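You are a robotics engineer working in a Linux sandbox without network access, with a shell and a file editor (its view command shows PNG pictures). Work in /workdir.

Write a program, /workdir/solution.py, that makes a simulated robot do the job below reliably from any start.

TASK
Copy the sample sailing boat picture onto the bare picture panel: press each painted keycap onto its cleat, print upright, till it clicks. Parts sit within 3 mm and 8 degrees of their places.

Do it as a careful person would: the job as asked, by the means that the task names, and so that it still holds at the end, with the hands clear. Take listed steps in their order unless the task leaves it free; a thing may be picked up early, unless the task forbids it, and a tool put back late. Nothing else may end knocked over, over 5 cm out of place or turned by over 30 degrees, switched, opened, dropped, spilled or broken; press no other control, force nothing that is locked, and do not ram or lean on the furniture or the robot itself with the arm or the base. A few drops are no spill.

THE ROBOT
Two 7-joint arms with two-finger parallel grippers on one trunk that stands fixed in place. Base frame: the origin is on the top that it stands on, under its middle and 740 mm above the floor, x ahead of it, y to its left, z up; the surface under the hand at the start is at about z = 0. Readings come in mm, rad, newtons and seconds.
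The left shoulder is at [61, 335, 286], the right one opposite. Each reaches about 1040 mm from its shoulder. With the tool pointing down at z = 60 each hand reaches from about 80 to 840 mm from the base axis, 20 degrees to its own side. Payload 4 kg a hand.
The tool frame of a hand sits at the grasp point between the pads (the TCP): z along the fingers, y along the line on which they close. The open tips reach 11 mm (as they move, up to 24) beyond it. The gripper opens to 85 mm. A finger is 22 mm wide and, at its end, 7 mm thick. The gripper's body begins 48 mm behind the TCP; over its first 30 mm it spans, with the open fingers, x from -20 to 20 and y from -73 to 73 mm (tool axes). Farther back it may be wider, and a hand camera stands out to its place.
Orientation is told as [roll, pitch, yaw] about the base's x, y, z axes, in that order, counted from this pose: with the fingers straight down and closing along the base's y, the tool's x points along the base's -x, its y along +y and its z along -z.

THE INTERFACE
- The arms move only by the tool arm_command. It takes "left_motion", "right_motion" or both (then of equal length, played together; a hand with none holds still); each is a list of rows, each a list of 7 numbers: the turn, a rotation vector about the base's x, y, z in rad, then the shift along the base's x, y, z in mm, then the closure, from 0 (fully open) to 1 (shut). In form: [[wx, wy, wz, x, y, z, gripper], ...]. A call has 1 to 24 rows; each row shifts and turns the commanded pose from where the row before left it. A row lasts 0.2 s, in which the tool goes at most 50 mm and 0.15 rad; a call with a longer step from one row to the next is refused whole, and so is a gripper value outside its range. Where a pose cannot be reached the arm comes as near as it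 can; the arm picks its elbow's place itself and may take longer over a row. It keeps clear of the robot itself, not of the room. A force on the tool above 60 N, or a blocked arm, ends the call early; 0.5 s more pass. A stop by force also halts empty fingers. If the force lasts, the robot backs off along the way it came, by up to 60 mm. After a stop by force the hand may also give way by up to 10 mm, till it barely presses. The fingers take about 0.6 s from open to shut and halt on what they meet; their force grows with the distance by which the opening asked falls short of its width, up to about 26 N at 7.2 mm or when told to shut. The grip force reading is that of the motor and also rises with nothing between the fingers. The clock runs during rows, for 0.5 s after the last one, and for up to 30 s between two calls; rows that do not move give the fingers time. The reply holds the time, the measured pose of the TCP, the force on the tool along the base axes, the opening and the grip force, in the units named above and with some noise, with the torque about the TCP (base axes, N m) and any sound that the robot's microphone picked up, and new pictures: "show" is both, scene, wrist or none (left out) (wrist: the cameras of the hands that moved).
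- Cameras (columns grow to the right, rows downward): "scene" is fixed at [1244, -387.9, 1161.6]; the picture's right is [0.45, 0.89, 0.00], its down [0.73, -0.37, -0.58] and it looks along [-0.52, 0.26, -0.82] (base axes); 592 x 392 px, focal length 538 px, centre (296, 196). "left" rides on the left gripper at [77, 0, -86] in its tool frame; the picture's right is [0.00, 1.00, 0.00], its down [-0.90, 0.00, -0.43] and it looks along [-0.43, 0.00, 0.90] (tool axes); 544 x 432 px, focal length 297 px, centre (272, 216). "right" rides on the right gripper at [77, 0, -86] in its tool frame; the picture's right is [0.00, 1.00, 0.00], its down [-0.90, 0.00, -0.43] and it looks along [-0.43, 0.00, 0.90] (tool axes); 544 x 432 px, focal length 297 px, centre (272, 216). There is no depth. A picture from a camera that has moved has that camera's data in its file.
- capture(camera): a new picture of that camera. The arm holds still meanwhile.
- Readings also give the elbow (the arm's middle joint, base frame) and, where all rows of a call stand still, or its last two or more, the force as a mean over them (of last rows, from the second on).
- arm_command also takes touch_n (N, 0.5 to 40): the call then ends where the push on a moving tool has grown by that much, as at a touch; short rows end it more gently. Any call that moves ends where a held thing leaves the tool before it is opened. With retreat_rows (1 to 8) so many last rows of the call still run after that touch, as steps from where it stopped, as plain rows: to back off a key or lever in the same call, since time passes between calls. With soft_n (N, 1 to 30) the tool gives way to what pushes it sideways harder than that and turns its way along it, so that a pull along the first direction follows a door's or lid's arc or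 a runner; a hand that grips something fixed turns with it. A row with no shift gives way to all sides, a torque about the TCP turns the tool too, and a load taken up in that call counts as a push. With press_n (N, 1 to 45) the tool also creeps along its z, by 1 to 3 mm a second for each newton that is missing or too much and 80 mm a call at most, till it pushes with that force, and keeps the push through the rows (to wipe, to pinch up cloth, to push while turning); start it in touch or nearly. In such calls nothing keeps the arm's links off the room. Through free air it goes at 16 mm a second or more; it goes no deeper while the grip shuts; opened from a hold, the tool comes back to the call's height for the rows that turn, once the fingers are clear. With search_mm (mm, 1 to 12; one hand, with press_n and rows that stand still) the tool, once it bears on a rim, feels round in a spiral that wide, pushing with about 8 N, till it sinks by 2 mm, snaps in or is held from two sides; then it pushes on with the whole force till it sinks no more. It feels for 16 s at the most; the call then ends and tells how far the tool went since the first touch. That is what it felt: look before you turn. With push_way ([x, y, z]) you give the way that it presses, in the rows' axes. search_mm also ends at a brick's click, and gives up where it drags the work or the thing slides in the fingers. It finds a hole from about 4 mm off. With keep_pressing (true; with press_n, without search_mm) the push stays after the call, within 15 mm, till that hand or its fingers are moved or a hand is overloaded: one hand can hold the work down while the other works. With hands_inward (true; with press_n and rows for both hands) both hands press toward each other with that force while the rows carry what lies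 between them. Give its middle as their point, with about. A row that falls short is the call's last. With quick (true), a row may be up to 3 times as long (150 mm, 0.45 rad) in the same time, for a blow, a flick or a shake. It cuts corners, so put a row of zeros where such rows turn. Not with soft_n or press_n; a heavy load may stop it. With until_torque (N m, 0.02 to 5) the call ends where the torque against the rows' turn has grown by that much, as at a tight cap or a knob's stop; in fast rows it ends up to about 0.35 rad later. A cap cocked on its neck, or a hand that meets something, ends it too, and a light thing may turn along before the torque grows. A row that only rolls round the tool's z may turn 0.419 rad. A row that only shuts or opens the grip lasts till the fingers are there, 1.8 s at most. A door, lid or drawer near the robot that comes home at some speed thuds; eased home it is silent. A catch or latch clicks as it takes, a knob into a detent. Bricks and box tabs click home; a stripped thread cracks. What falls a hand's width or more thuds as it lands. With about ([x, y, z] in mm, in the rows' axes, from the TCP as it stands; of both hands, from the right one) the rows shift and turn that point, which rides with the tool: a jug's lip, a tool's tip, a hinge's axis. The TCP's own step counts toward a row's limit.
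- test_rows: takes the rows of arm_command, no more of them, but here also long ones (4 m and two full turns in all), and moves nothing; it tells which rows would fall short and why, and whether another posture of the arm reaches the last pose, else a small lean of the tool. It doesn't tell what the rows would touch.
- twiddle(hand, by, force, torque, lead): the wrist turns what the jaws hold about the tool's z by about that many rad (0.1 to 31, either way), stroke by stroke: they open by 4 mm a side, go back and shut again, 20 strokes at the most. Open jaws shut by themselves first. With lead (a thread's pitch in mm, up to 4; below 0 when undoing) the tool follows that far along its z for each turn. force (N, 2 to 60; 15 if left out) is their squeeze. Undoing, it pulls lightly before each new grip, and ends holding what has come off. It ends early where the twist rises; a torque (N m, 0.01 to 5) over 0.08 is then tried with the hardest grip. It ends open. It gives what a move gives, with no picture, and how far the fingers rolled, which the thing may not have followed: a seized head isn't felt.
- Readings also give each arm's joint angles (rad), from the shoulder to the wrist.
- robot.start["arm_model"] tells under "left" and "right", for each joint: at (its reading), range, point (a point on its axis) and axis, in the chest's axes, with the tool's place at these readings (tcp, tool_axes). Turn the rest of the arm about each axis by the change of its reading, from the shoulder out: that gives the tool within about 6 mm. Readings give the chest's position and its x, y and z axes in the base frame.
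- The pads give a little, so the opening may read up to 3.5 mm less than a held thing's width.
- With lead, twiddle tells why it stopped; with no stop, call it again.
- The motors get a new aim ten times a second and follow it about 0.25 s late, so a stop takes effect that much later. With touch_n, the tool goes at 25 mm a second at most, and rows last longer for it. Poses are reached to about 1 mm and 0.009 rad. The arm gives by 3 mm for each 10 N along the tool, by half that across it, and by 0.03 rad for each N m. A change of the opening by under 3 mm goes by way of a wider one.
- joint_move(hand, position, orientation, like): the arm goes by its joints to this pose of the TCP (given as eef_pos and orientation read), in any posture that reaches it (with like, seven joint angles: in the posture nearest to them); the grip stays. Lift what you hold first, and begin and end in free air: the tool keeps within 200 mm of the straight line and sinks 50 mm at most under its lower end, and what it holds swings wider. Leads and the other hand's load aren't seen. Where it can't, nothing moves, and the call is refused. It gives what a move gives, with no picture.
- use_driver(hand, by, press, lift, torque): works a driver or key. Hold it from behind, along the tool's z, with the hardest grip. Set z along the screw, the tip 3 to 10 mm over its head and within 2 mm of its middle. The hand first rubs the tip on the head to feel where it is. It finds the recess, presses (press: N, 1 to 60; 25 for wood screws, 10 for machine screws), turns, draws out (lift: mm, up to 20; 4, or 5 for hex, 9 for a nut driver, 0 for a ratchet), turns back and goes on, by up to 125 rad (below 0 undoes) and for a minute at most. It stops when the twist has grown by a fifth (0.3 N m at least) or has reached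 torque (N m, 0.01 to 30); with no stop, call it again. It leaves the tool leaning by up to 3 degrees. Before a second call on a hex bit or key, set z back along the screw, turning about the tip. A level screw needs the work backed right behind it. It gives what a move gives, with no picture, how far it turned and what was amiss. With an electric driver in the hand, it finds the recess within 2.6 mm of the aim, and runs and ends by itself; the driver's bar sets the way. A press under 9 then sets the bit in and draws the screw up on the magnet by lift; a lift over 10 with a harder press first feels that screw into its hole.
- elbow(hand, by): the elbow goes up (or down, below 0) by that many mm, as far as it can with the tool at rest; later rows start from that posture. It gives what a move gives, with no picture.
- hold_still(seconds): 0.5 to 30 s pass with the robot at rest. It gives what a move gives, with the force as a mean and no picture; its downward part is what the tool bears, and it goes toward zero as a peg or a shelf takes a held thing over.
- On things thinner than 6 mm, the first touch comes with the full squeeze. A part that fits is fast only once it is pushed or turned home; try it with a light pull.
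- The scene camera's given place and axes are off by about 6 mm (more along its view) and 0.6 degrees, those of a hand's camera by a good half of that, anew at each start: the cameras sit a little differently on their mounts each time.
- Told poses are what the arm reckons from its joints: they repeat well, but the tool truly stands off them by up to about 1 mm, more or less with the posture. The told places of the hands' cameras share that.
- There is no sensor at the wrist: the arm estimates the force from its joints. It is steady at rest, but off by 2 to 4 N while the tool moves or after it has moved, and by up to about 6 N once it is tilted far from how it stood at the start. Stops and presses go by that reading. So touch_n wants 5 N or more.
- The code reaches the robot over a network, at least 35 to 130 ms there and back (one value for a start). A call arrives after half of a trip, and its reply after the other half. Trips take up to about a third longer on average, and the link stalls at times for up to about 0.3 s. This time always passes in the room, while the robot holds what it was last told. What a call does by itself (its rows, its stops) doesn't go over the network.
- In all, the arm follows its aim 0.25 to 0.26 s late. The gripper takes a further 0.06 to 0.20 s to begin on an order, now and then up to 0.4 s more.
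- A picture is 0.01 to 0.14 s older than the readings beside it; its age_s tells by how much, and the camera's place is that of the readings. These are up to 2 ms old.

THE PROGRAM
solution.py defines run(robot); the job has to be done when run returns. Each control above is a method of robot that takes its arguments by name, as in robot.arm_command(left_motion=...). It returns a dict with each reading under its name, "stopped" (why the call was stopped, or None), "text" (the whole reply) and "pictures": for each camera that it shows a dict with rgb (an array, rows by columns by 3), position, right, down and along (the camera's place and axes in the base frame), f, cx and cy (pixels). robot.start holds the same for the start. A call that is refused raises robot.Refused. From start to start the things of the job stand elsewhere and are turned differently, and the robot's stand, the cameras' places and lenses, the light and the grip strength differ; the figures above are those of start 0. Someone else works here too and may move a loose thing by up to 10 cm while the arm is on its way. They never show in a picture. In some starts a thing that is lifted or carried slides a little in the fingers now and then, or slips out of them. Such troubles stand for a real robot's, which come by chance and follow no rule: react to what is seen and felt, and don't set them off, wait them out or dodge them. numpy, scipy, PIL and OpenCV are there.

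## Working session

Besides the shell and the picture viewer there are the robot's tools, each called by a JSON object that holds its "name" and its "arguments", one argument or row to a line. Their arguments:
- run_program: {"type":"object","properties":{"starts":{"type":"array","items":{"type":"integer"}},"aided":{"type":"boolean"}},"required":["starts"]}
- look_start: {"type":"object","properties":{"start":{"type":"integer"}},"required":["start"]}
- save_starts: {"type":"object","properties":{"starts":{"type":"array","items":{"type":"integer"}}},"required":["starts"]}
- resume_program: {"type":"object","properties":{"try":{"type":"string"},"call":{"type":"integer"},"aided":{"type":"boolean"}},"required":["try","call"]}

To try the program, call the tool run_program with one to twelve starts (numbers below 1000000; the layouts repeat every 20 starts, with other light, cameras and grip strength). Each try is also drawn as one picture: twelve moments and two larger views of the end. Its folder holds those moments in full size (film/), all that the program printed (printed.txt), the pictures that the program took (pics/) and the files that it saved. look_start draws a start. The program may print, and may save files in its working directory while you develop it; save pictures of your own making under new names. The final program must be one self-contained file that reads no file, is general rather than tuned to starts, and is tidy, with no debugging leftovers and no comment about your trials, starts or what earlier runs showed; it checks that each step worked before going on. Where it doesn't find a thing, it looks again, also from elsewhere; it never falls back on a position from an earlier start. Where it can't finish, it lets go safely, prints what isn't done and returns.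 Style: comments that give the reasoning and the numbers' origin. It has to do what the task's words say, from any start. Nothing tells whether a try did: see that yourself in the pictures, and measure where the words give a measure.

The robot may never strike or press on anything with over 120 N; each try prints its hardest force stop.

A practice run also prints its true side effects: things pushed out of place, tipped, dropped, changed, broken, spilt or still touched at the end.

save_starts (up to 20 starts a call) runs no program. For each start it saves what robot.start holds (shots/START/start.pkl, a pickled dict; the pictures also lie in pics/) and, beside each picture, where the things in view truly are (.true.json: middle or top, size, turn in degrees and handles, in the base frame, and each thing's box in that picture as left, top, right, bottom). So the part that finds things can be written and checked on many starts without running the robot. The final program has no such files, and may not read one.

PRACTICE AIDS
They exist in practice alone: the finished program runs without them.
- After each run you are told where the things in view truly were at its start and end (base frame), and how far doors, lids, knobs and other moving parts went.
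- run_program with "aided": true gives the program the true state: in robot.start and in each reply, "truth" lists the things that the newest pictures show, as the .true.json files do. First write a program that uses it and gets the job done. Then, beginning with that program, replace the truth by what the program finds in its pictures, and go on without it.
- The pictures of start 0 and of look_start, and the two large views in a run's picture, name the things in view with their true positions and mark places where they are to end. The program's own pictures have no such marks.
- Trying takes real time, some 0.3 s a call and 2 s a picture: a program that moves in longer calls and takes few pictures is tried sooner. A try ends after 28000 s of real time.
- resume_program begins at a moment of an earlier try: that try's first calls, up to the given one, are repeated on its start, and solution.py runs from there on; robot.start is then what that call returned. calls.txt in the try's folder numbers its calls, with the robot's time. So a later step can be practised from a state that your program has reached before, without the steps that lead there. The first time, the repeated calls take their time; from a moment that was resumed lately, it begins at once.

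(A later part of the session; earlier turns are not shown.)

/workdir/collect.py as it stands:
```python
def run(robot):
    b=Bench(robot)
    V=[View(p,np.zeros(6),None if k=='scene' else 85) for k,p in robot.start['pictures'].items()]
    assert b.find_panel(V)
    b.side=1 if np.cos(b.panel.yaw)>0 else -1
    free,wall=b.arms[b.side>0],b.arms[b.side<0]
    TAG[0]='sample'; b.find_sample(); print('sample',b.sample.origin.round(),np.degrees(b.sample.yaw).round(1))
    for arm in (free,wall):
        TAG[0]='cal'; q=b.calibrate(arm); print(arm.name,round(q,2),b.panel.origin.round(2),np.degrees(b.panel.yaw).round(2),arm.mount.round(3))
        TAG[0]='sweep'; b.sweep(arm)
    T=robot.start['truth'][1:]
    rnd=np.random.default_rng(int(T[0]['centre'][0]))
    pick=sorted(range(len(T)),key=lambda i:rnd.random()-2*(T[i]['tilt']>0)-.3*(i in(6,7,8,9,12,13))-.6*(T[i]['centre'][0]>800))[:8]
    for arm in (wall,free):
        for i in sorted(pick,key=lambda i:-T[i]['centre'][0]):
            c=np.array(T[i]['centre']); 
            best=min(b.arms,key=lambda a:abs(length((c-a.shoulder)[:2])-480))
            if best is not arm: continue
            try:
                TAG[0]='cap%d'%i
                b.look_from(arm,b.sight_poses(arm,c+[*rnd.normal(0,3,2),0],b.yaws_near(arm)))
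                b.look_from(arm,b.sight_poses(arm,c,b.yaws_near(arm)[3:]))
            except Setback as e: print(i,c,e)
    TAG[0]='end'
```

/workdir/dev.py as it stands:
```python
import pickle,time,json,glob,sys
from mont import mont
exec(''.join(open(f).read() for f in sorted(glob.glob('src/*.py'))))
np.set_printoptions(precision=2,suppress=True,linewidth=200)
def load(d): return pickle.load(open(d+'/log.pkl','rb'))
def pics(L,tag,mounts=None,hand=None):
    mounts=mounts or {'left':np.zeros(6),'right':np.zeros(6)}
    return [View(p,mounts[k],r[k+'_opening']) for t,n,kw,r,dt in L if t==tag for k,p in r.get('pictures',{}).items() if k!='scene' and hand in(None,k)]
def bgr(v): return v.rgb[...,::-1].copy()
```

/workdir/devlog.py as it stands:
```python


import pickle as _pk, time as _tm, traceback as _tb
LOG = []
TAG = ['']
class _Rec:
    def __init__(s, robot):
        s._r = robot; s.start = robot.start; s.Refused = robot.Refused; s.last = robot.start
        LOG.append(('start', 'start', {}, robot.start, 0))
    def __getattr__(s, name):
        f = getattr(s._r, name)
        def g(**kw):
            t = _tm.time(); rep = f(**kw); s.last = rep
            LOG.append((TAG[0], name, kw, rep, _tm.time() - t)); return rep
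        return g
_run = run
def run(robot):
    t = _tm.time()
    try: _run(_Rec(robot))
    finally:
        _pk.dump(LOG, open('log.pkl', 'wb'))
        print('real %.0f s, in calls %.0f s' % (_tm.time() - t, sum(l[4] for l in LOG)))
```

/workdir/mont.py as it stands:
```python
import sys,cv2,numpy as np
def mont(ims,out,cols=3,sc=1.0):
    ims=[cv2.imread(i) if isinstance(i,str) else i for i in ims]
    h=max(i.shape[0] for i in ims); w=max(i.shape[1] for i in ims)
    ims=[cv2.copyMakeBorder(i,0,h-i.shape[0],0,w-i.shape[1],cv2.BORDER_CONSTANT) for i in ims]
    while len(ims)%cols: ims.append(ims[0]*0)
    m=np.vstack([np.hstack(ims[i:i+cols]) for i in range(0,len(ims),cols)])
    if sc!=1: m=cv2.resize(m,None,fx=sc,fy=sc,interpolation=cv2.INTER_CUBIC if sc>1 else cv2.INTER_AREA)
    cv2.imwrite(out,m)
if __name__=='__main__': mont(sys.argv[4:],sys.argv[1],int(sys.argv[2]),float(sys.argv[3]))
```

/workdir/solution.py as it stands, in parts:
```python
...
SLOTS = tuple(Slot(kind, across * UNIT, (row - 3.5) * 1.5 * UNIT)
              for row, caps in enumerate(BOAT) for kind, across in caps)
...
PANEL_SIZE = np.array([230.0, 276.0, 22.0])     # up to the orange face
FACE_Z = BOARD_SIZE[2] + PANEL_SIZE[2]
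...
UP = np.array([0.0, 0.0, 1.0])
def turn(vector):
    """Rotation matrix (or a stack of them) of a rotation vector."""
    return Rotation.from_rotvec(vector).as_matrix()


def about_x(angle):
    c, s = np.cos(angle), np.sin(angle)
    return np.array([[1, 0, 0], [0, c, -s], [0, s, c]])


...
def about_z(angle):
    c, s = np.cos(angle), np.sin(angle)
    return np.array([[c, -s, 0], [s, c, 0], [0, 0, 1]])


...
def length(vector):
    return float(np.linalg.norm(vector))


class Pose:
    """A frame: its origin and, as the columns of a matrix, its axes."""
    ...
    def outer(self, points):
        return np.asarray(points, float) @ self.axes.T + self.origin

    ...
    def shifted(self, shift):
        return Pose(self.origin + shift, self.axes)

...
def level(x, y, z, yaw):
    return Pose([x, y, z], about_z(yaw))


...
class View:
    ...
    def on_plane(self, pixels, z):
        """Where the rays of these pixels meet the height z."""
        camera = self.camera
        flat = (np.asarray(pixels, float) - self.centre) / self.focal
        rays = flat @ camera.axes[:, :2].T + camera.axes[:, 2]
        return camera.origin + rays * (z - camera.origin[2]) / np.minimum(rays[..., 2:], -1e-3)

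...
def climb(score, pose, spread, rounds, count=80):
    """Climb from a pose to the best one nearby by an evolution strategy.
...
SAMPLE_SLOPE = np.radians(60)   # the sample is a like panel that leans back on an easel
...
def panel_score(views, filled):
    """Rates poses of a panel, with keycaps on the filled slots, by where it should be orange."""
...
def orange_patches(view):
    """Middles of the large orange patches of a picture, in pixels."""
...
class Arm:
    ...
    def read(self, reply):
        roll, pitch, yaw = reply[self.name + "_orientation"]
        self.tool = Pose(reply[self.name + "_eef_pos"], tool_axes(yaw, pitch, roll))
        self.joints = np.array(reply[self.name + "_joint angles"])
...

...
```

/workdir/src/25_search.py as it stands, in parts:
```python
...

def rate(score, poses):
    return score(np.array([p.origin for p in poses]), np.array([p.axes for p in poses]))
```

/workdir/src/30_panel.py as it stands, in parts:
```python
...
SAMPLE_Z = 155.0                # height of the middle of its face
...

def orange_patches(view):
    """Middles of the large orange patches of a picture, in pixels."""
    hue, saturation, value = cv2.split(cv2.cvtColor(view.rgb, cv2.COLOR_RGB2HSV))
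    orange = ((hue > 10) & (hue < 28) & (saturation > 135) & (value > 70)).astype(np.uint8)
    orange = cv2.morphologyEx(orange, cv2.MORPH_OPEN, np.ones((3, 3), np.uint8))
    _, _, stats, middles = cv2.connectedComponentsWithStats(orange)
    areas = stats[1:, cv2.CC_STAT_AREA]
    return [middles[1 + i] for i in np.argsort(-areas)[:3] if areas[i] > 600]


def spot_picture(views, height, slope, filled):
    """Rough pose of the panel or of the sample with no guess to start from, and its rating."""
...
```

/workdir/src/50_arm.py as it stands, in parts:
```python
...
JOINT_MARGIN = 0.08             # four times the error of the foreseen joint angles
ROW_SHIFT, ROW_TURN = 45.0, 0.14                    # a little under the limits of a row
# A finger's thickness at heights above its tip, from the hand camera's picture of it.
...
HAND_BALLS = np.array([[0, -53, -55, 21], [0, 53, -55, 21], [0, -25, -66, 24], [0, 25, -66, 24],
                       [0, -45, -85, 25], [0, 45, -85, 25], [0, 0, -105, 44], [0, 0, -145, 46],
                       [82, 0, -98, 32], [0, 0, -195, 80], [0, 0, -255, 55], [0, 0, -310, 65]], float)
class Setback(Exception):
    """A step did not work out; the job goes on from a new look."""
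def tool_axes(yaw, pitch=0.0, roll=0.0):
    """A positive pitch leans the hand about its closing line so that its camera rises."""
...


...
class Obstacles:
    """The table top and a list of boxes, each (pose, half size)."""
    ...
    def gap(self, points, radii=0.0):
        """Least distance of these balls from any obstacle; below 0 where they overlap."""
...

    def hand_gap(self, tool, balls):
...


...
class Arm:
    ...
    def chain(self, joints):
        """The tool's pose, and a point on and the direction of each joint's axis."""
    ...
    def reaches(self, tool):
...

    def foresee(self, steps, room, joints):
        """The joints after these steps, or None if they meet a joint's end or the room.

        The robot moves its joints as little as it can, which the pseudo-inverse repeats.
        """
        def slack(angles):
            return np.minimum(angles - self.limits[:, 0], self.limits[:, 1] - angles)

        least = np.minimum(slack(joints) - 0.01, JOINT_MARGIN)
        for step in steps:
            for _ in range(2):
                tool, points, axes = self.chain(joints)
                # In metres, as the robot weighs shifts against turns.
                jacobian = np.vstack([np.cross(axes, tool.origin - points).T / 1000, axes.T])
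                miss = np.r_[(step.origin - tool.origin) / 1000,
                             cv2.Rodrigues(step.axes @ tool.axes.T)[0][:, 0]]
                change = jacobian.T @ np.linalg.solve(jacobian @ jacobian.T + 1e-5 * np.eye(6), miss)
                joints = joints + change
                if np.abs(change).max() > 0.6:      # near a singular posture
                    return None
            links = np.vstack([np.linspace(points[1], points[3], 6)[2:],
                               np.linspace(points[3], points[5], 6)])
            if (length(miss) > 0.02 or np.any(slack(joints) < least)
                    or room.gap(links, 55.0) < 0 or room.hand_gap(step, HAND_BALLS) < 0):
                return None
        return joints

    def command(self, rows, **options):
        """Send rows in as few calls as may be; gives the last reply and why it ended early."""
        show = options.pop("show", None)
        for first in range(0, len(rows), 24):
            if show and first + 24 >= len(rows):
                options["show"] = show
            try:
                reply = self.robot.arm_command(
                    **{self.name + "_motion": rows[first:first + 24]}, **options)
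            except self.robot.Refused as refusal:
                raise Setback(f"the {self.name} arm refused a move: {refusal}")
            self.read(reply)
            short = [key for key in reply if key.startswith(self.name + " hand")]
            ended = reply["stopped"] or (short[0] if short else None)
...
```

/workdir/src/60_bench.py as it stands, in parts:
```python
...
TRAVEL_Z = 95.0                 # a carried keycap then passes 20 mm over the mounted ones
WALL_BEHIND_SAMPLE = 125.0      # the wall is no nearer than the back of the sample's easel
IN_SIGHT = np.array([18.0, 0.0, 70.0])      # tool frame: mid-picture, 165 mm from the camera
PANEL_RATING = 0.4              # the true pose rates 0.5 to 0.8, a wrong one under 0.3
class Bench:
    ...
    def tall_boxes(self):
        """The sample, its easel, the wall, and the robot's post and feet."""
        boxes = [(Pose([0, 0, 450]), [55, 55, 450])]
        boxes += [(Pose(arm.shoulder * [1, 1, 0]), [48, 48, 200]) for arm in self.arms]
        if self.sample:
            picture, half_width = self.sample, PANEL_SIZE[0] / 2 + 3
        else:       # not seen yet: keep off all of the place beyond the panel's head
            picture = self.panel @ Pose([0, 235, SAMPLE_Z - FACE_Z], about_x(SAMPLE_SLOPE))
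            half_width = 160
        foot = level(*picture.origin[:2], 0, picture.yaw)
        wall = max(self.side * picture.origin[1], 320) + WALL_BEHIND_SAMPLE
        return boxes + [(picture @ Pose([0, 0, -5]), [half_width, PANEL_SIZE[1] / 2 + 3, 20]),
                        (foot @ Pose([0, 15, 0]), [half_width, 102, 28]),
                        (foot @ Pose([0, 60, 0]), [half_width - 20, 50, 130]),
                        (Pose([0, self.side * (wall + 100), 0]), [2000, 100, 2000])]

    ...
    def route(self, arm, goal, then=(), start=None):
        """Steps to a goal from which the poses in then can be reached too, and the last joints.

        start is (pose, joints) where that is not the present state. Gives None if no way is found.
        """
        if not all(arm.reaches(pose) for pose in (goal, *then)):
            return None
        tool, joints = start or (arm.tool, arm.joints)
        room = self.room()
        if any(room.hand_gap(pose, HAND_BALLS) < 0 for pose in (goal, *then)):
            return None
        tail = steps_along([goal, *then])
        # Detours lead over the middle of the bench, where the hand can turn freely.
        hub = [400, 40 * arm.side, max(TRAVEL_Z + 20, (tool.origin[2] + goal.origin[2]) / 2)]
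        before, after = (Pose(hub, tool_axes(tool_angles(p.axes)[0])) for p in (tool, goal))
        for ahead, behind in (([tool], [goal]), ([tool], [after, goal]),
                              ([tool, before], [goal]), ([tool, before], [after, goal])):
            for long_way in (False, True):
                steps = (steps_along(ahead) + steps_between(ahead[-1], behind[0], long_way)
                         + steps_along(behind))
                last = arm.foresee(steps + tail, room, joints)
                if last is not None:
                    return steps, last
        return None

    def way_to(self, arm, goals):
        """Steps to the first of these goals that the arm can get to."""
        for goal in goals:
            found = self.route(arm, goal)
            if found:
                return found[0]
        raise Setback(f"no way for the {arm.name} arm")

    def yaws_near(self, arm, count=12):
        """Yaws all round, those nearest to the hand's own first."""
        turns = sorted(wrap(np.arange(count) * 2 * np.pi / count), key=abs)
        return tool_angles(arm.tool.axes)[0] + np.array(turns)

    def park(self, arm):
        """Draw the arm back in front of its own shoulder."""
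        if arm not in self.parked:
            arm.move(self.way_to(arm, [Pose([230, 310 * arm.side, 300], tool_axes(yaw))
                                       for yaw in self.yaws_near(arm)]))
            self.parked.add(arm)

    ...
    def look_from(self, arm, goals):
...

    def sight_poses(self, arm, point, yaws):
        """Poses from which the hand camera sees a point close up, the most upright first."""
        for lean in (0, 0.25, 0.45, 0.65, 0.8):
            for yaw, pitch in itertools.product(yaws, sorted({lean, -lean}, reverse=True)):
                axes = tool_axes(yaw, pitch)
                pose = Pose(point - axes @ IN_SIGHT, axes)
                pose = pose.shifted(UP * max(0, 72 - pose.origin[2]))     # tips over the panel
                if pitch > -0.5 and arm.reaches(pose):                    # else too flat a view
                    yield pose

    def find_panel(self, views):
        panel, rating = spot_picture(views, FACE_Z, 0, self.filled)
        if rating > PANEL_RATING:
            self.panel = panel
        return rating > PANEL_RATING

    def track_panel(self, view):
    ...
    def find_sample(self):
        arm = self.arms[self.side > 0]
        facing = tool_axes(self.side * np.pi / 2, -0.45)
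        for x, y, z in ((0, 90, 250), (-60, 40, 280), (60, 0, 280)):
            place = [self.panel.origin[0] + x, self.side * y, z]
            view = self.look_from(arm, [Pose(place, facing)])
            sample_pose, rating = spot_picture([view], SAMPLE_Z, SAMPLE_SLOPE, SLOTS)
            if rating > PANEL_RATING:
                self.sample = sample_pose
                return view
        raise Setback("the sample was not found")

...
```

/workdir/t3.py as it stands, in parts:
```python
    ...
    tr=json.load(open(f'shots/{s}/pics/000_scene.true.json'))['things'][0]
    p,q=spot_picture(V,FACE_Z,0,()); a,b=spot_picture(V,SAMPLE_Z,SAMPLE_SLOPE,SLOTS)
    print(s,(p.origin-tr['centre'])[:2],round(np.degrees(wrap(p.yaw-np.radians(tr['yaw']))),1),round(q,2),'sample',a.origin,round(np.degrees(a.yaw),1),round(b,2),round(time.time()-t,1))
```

View /workdir/pics/a.png

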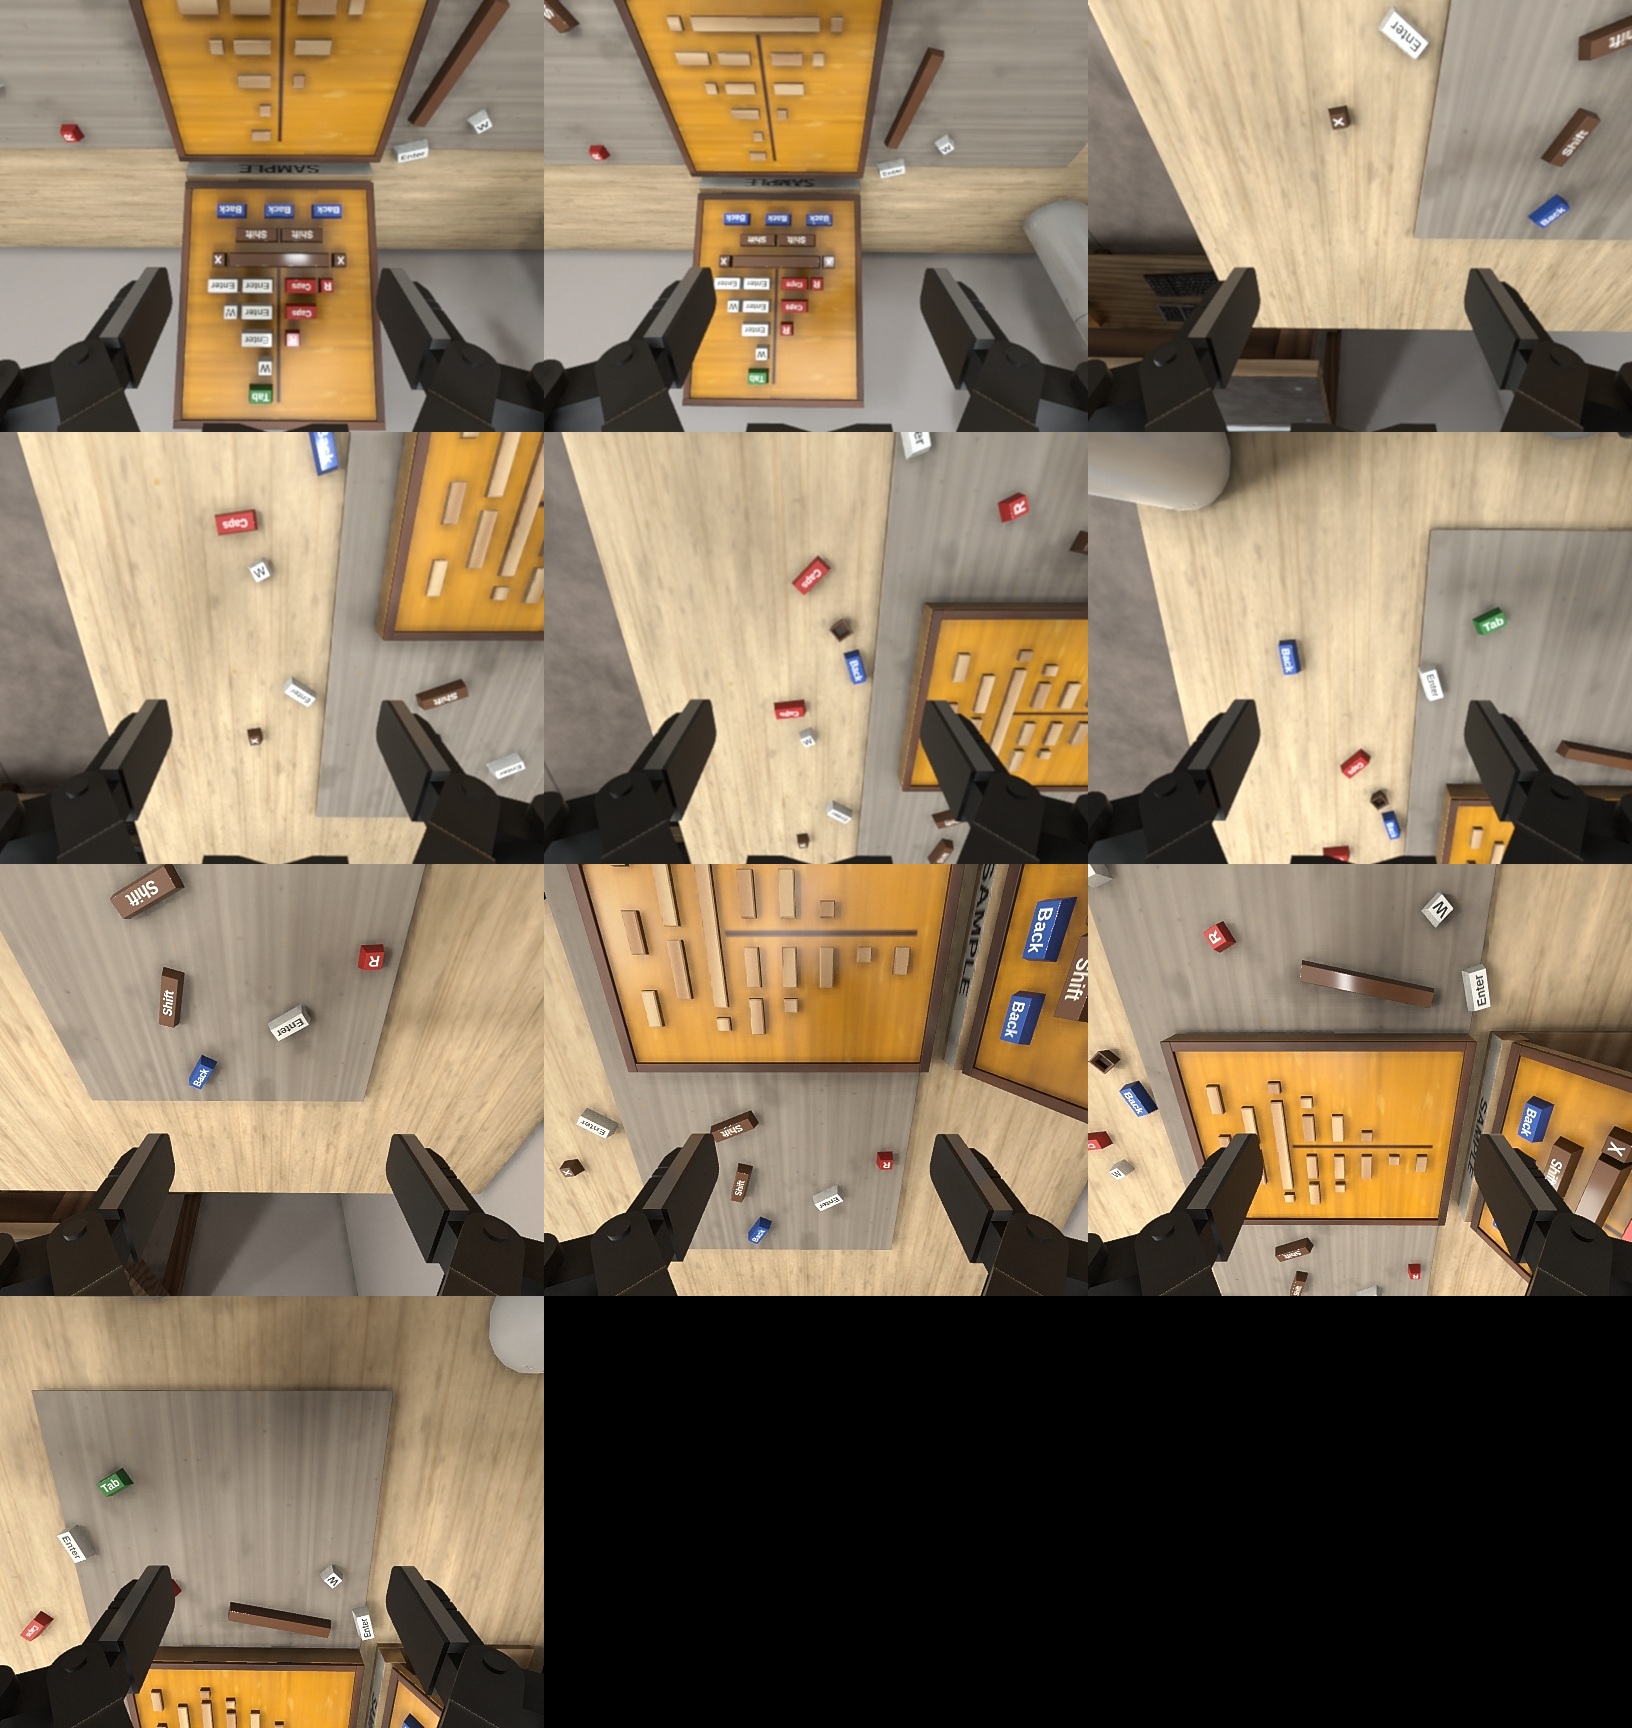

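```bash
cd /workdir
cat > t5.py <<'E'
exec(open('dev.py').read())
for d in ('runs/005_start3','runs/005_start15'):
  L=load(d)
  for v in pics(L,'sample'):
    print(orange_patches(v),[v.on_plane(p,155) for p in orange_patches(v)])
    s=panel_score([v],SLOTS); sg=np.sign(v.told.axes[1,2])
    p,q=climb(s,Pose([528,313*sg,155],about_z(np.pi*(sg<0))@about_x(SAMPLE_SLOPE)),[10,10,0,0,0,.05],15); print(p.origin,q,Rotation.from_matrix(p.axes).as_euler('ZYX',degrees=True))
    p,q=climb(s,p,[5,5,5,.03,.03,.03],25); print(p.origin,q,Rotation.from_matrix(p.axes).as_euler('ZYX',degrees=True))
E
python3 t5.py
```

```text
[array([283.68,  76.82]), array([279.9 , 308.35])] [array([520.01,  52.06, 155.  ]), array([515.57, 346.72, 155.  ])]
[517.95 310.95 155.  ] 0.7614153623580933 [-0.8  0.  60. ]
[517.71 309.13 156.59] 0.7657831907272339 [-1.73 -0.49 59.22]
[array([221.79,  83.62]), array([249.14, 260.45]), array([177.97, 355.24])] [array([494.11,  20.74, 155.  ]), array([489.9 , 224.11, 155.  ]), array([669.21, 631.01, 155.  ])]
[517.76 311.19 155.  ] 0.7685611248016357 [-0.14  0.   60.  ]
[517.26 307.5  157.52] 0.7767217755317688 [-0.34  0.14 60.14]
[array([280.4 ,  72.64]), array([295.44, 311.55])] [array([530.08, -49.85, 155.  ]), array([ 557.42, -353.16,  155.  ])]
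[ 553.56 -305.56  155.  ] 0.7373429536819458 [177.93   0.    60.  ]
[ 553.72 -309.98  152.19] 0.7589314579963684 [176.89  -0.58  58.11]
[array([336.72,  81.9 ]), array([331.79, 302.38])] [array([505.78, -19.3 , 155.  ]), array([ 553.2 , -343.71,  155.  ])]
[ 552.85 -304.63  155.  ] 0.7509512901306153 [177.62   0.    60.  ]
[ 553.25 -306.91  153.54] 0.7543120384216307 [178.     0.13  59.54]
```

```bash
cd /workdir; cat > ed.py <<'E'
import re
def sub(path,old,new,count=1):
    s=open(path).read(); assert old in s,(path,old[:60]); open(path,'w').write(s.replace(old,new,count))
def setdef(path,name,new):
    """replace a def/class (top level or method) by new text"""
    L=open(path).read().split('\n')
    idx=[i for i,l in enumerate(L) if re.match(r'\s*(def|class) '+name+r'\b',l)]; assert len(idx)==1,(name,idx)
    i=idx[0]; ind=len(L[i])-len(L[i].lstrip()); j=i+1
    while j<len(L) and (not L[j].strip() or len(L[j])-len(L[j].lstrip())>ind): j+=1
    while not L[j-1].strip(): j-=1
    if not new.strip():
        while j<len(L) and not L[j].strip(): j+=1
        L[i:j]=[]
    else: L[i:j]=new.strip('\n').split('\n')
    open(path,'w').write('\n'.join(L))
E
cat > e1.py <<'E'
from ed import *
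P='src/30_panel.py'
setdef(P,'orange_patches','''
def orange_patches(view):
    """Outlines of the large orange patches of a picture, in pixels."""
    hue, saturation, value = cv2.split(cv2.cvtColor(view.rgb, cv2.COLOR_RGB2HSV))
    orange = ((hue > 10) & (hue < 28) & (saturation > 130) & (value > 70)).astype(np.uint8)
    orange = cv2.morphologyEx(orange, cv2.MORPH_OPEN, np.ones((3, 3), np.uint8))
    outlines, _ = cv2.findContours(orange, cv2.RETR_EXTERNAL, cv2.CHAIN_APPROX_SIMPLE)
    largest = sorted(outlines, key=cv2.contourArea, reverse=True)[:3]
    return [outline[:, 0] for outline in largest if cv2.contourArea(outline) > 600]
''')
setdef(P,'spot_picture','''
def spot_panel(views, filled):
    """Rough pose of the panel with no guess to start from, and its rating."""
    guesses = []
    for view in views:
        for outline in orange_patches(view):
            flat = view.on_plane(outline, FACE_Z)[:, :2].astype(np.float32)
            (x, y), size, degrees = cv2.minAreaRect(flat)
            if max(size) < 1.15 * PANEL_SIZE[1]:        # the sample, laid flat so, is far longer
                # A part may be hidden, so the patch's middle need not be the panel's.
                shifts = range(-45, 46, 15)
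                guesses += [level(x + dx, y + dy, FACE_Z, np.radians(degrees + 90 * quarter))
                            for dx in shifts for dy in shifts for quarter in range(2)]
    if not guesses:
        return None, 0.0
    score = panel_score(views, filled)
    best = guesses[np.argmax(rate(score, guesses))]
    # The outline is the same after half a turn; only the cleats tell the two apart.
    return max((climb(score, best @ level(0, 0, 0, yaw), [8, 8, 0, 0, 0, 0.05], 9, 60)
                for yaw in (0, np.pi)), key=lambda result: result[1])


def spot_sample(view, side):
    """Pose of the sample, which stands along the wall and faces the table, and its rating."""
    facing = about_z(np.pi * (side < 0)) @ about_x(SAMPLE_SLOPE)
    guesses = [Pose([x, side * y, SAMPLE_Z], facing)
               for x in range(340, 720, 12) for y in range(240, 410, 12)]
    score = panel_score([view], SLOTS)
    return climb(score, guesses[np.argmax(rate(score, guesses))], [8, 8, 0, 0, 0, 0.05], 9, 60)
''')
setdef('src/25_search.py','rate','''
def rate(score, poses):
    """Scores of a list of poses, in batches to bound the memory used."""
    origins, axes = np.array([p.origin for p in poses]), np.array([p.axes for p in poses])
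    return np.concatenate([score(origins[i:i + 200], axes[i:i + 200])
                           for i in range(0, len(poses), 200)])
''')
A='src/50_arm.py'
setdef(A,'foresee','''
    def foresee(self, steps, room, joints):
        """The joints after these steps, or None if they meet a joint's end or the room.

        The robot moves its joints as little as it can, which the pseudo-inverse repeats.
        """
        def slack(angles, points, tool):
            """How far each joint is from its margin, and the arm and the hand from the room."""
            ends = np.minimum(angles - self.limits[:, 0], self.limits[:, 1] - angles)
            links = np.vstack([np.linspace(points[1], points[3], 6)[3:],
                               np.linspace(points[3], points[5], 6)[1:]])
            return np.r_[100 * (ends - JOINT_MARGIN), room.gap(links, LINK_RADII),
                         room.hand_gap(tool, HAND_BALLS)]

        tool, points, axes = self.chain(joints)
        least = np.minimum(slack(joints, points, tool) - 1, 0)      # it may leave a tight spot
        for step in steps:
            for _ in range(2):
                # In metres, as the robot weighs shifts against turns.
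                jacobian = np.vstack([np.cross(axes, tool.origin - points).T / 1000, axes.T])
                miss = np.r_[(step.origin - tool.origin) / 1000,
                             cv2.Rodrigues(step.axes @ tool.axes.T)[0][:, 0]]
                change = jacobian.T @ np.linalg.solve(jacobian @ jacobian.T + 1e-5 * np.eye(6), miss)
                if np.abs(change).max() > 0.6:      # near a singular posture
                    return None
                joints = joints + change
                tool, points, axes = self.chain(joints)
            if length(step.origin - tool.origin) > 3 or np.any(slack(joints, points, tool) < least):
                return None
        return joints

    def boxes(self):
        """The arm and its hand as obstacles to the other arm."""
        _, points, _ = self.chain(self.joints)
        boxes = [(self.tool @ Pose([15, 0, -160]), [100, 85, 185])]
        for a, b in ((points[1], points[3]), (points[3], points[5])):
            along = Rotation.align_vectors([b - a], [UP])[0].as_matrix()
            boxes.append((Pose((a + b) / 2, along), [55, 55, length(b - a) / 2 + 45]))
        return boxes

    def swivel(self):
        """How far the elbow stands outward of the upright plane through shoulder and wrist."""
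        _, points, _ = self.chain(self.joints)
        outward = self.side * np.cross(UP, points[5] - points[1])
        return (points[3] - points[1]) @ outward / length(outward)

    def raise_elbow(self):
        try:
            self.read(self.robot.elbow(hand=self.name, by=200))
        except self.robot.Refused:
            pass        # it is as high as it goes
''')
sub(A,'ROW_SHIFT, ROW_TURN =','LINK_RADII = np.array([65, 75, 88, 60, 55, 55, 55, 60])     # upper arm, wide elbow, forearm\nROW_SHIFT, ROW_TURN =')
B='src/60_bench.py'
sub(B,"WALL_BEHIND_SAMPLE = 125.0      # the wall is no nearer than the back of the sample's easel","WALL_Y = 450.0                  # the wall behind the sample, at the table's long edge")
sub(B,"        wall = max(self.side * picture.origin[1], 320) + WALL_BEHIND_SAMPLE\n","")
sub(B,"(wall + 100)","(WALL_Y + 100)")
setdef(B,'room','''
    def room(self, arm):
        """What is in the way of an arm's travel; the other arm counts unless it is yet to park."""
        other = self.other(arm)
        stays = other in self.parked or arm not in self.parked
        return Obstacles(self.tall_boxes() + (other.boxes() if stays else []))
''')
sub(B,"room = self.room()","room = self.room(arm)")
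setdef(B,'way_to','''
    def way_to(self, arm, goals):
        """Steps to the first of these goals that the arm can get to."""
        goals = list(goals)[:12]
        # Turning the hand swings the elbow aside, and the wall leaves little room for that.
        astray = not -170 < arm.swivel() < 60
        for lift_elbow in (True,) if astray else (False, True):
            if lift_elbow:
                arm.raise_elbow()
            for goal in goals:
                found = self.route(arm, goal)
                if found:
                    return found[0]
        raise Setback(f"no way for the {arm.name} arm")
''')
sub(B,"[230, 310 * arm.side, 300]","[250, 290 * arm.side, 230]")
setdef(B,'sight_poses','''
    def sight_poses(self, arm, point, yaws):
        """Poses from which the hand camera sees a point close up, the most upright first.

        The hand leans toward the shoulder for a far point, and away from it for a near one.
        """
        out = (point - arm.shoulder) * [1, 1, 0]
        hinge = np.cross(out, UP) / length(out) * (1 if length(out) > 450 else -1)
        for lean, yaw in itertools.product((0, 0.25, 0.45, 0.6, 0.75), yaws):
            axes = turn(lean * hinge) @ tool_axes(yaw)
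            pose = Pose(point - axes @ IN_SIGHT, axes)
            pose = pose.shifted(UP * max(0, 72 + 40 * lean - pose.origin[2]))   # clear of the panel
            ray = point - pose.outer(CAMERA)
            if arm.reaches(pose) and ray[2] < -0.6 * length(ray):               # not too flat
                yield pose
''')
sub(B,"IN_SIGHT =","CAMERA = np.array([77.0, 0.0, -86.0])       # tool frame\nIN_SIGHT =")
sub(B,"spot_picture(views, FACE_Z, 0, self.filled)","spot_panel(views, self.filled)")
sub(B,"spot_picture([view], SAMPLE_Z, SAMPLE_SLOPE, SLOTS)","spot_sample(view, self.side)")
sub('collect.py',"b.look_from(arm,b.sight_poses(arm,c,b.yaws_near(arm)[3:]))","b.look_from(arm,[p for p in b.sight_poses(arm,c,b.yaws_near(arm)) if length(p.outer(CAMERA)-arm.tool.outer(CAMERA))>75])")
E
python3 e1.py; sed -i 's/spot_picture(V,FACE_Z,0,()); a,b=spot_picture(V,SAMPLE_Z,SAMPLE_SLOPE,SLOTS)/spot_panel(V,()); a,b=spot_sample(V[0],np.sign(np.cos(p.yaw)))/' t3.py; python3 t3.py; cat src/*.py collect.py devlog.py > solution.py
```

```text
0 [1.6 1. ] -0.0 0.73 sample [489.6 307.7 155. ] 0.4 0.71 0.6
1 [-0.2  1.3] 0.2 0.65 sample [527.3 299.4 155. ] 0.4 0.78 0.5
2 [-1.6  0.7] -0.3 0.52 sample [ 469.9 -328.5  155. ] 179.3 0.66 0.5
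3 [4.8 4.5] 0.4 0.71 sample [533.3 309.3 155. ] 0.8 0.72 0.5
4 [3.2 4.6] 0.1 0.7 sample [ 487.  -297.8  155. ] 179.7 0.7 0.5
5 [-0.5  0.9] -0.5 0.69 sample [527.8 317.2 155. ] -1.6 0.71 0.6
6 [1.4 2.6] 0.0 0.77 sample [470.1 306.3 155. ] 0.2 0.78 0.8
7 [-2.1 -2.6] 0.7 0.73 sample [ 530.8 -313.3  155. ] 178.9 0.63 0.6
8 [-2.9  5.2] 0.2 0.66 sample [ 504.  -345.3  155. ] 178.3 0.62 0.6
9 [-0.9 -1.4] 0.3 0.59 sample [523.3 314.9 155. ] 0.3 0.69 0.7
10 [-2.5 -5.3] 0.8 0.49 sample [500.1 302.9 155. ] 1.1 0.73 0.6
11 [-1.5  0.4] 0.0 0.6 sample [522.4 339.4 155. ] 1.0 0.68 0.7
12 [ 3.7 -3.1] 0.2 0.64 sample [526.8 295.1 155. ] 0.6 0.79 0.5
13 [-2.5  3. ] 0.2 0.59 sample [ 367.8 -350.4  155. ] 178.9 0.56 0.5
14 [0.7 1.1] -0.2 0.62 sample [ 548.8 -298.6  155. ] -178.1 0.71 0.5
15 [-2.7  1.6] 0.1 0.61 sample [ 565.7 -308.9  155. ] 177.4 0.74 0.5
16 [-2.1 -2.3] -0.0 0.77 sample [519.5 310.9 155. ] 3.7 0.76 0.5
17 [1.  1.6] -0.3 0.51 sample [ 482.8 -341.5  155. ] -176.4 0.64 0.5
18 [-0.5  2.7] 0.2 0.68 sample [537.5 321.7 155. ] -0.7 0.77 0.5
19 [-2.  -0.5] 0.1 0.79 sample [ 523.7 -310.6  155. ] -179.1 0.74 0.5
```

{"name": "run_program", "arguments": {
  "starts": [3],
  "aided": true
}}

```text
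start 3: the program ran to its end; ended at 123 s after 41 calls; force stops 0; side effects: none; picture: runs/006_start3/film.png
truly, at the start (base frame, mm): bare picture panel middle [520.0, 70.0, 23.0], turned 0.0 degrees; wide painted keycap middle [479.0, -130.0, 7.0], turned 17.0 degrees; wide painted keycap middle [245.0, -246.0, 7.0], turned 6.0 degrees; wide painted keycap middle [873.0, 29.0, 16.0], turned 149.0 degrees; long painted keycap middle [790.0, 14.0, 16.0], turned 163.0 degrees; long painted keycap middle [709.0, 15.0, 16.0], turned -66.0 degrees; painted space bar middle [361.0, 113.0, 16.0], turned -102.0 degrees; square painted keycap middle [434.0, -147.0, 7.0], turned -142.0 degrees; square painted keycap middle [775.0, -193.0, 7.0], turned -170.0 degrees; wide painted keycap middle [364.0, 208.0, 16.0], turned -162.0 degrees; wide painted keycap middle [814.0, 120.0, 16.0], turned -57.0 degrees; wide painted keycap middle [534.0, -203.0, 7.0], turned -83.0 degrees; square painted keycap middle [755.0, 184.0, 16.0], turned -88.0 degrees; wide painted keycap middle [268.0, -98.0, 16.0], turned 20.0 degrees; square painted keycap middle [304.0, 168.0, 16.0], turned -134.0 degrees; wide painted keycap middle [381.0, -177.0, 7.0], turned -45.0 degrees
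truly, at the end (base frame, mm): bare picture panel middle [520.0, 70.0, 23.0], turned 0.0 degrees; wide painted keycap middle [479.0, -130.0, 7.0], turned 17.0 degrees; wide painted keycap middle [245.0, -246.0, 7.0], turned 6.0 degrees; wide painted keycap middle [873.0, 29.0, 16.0], turned 149.0 degrees; long painted keycap middle [790.0, 14.0, 16.0], turned 163.0 degrees; long painted keycap middle [748.0, 84.0, 16.0], turned -77.0 degrees; painted space bar middle [361.0, 113.0, 16.0], turned -102.0 degrees; square painted keycap middle [434.0, -147.0, 7.0], turned -142.0 degrees; square painted keycap middle [775.0, -193.0, 7.0], turned -170.0 degrees; wide painted keycap middle [364.0, 208.0, 16.0], turned -162.0 degrees; wide painted keycap middle [814.0, 120.0, 16.0], turned -57.0 degrees; wide painted keycap middle [534.0, -203.0, 7.0], turned -83.0 degrees; square painted keycap middle [755.0, 184.0, 16.0], turned -88.0 degrees; wide painted keycap middle [268.0, -98.0, 16.0], turned 20.0 degrees; square painted keycap middle [304.0, 168.0, 16.0], turned -134.0 degrees; wide painted keycap middle [381.0, -177.0, 7.0], turned -45.0 degrees
sample [518. 311. 155.] -0.9
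right 0.62 [519.52  69.98  31.  ] -0.33 [-0.058  0.073  2.248  0.008 -0.006  0.   ]
left 0.7 [520.62  70.57  31.  ] -0.06 [-1.784e+00 -7.740e-01  6.596e+00  3.000e-03 -1.100e-02 -1.000e-03]
7 [ 775. -193.    7.] no way for the left arm
10 [ 534. -203.    7.] no way for the left arm
0 [ 479. -130.    7.] no way for the left arm
6 [ 434. -147.    7.] no way for the left arm
8 [364. 208.  16.] no way for the left arm
real 127 s, in calls 116 s
```

```bash
cd /workdir; cat > t4.py <<'E'
exec(open('dev.py').read())
L=load('runs/006_start3')
for i,(t,n,kw,r,dt) in enumerate(L):
    if n=='elbow':
        h=kw['hand']; p=L[i-1][3]; print(t,h,p[h+'_elbow'],r[h+'_elbow'],p[h+'_joint angles'],r[h+'_joint angles'],round(r['clock']-p['clock'],1),[k for k in r if k not in p and k not in L[1][3]])
E
python3 t4.py | head -5; python3 - <<'E'
from ed import *
sub('src/60_bench.py',"[250, 290 * arm.side, 230]","[440, 290 * arm.side, 470]")
sub('src/60_bench.py',"Draw the arm back in front of its own shoulder.","Raise the hand on its own side, above the sample and above the other arm's wrist.")
E
cat src/*.py collect.py devlog.py > solution.py
```

```text
sample right [173.0, -397.1, 686.0] [129.9, -321.9, 701.1] [-0.471, 0.33, -1.114, 1.574, 0.298, 1.422, 2.478] [0.195, 0.169, -0.183, 1.593, 0.03, 1.381, 2.759] 2.5 ['right hand out of reach, approached as far as the arm can']
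sweep right [350.9, -180.0, 550.1] [344.0, -173.0, 552.9] [0.494, 0.897, -0.45, 1.11, 0.374, 1.206, 2.218] [0.522, 0.887, -0.384, 1.112, 0.319, 1.196, 2.251] 1.6 ['right hand out of reach, approached as far as the arm can']
sweep right [339.1, -318.9, 600.9] [327.9, -293.2, 608.1] [0.061, 0.731, -0.449, 1.204, 0.311, 1.272, 2.641] [0.159, 0.702, -0.25, 1.21, 0.173, 1.251, 2.735] 1.3 ['right hand out of reach, approached as far as the arm can']
cal left [412.1, 339.0, 516.9] [322.1, 236.9, 601.0] [0.0, 1.004, -1.141, 1.403, 0.913, 1.312, 2.478] [0.36, 0.728, -0.309, 1.419, 0.236, 1.033, 2.948] 2.4 ['left hand out of reach, approached as far as the arm can']
cap7 left [139.1, 88.1, 620.8] [140.0, 88.8, 621.0] [1.276, 0.644, 0.291, 1.754, -0.246, 0.777, 1.23] [1.274, 0.644, 0.29, 1.754, -0.246, 0.775, 1.23] 2.1 ['left hand out of reach, approached as far as the arm can']
```

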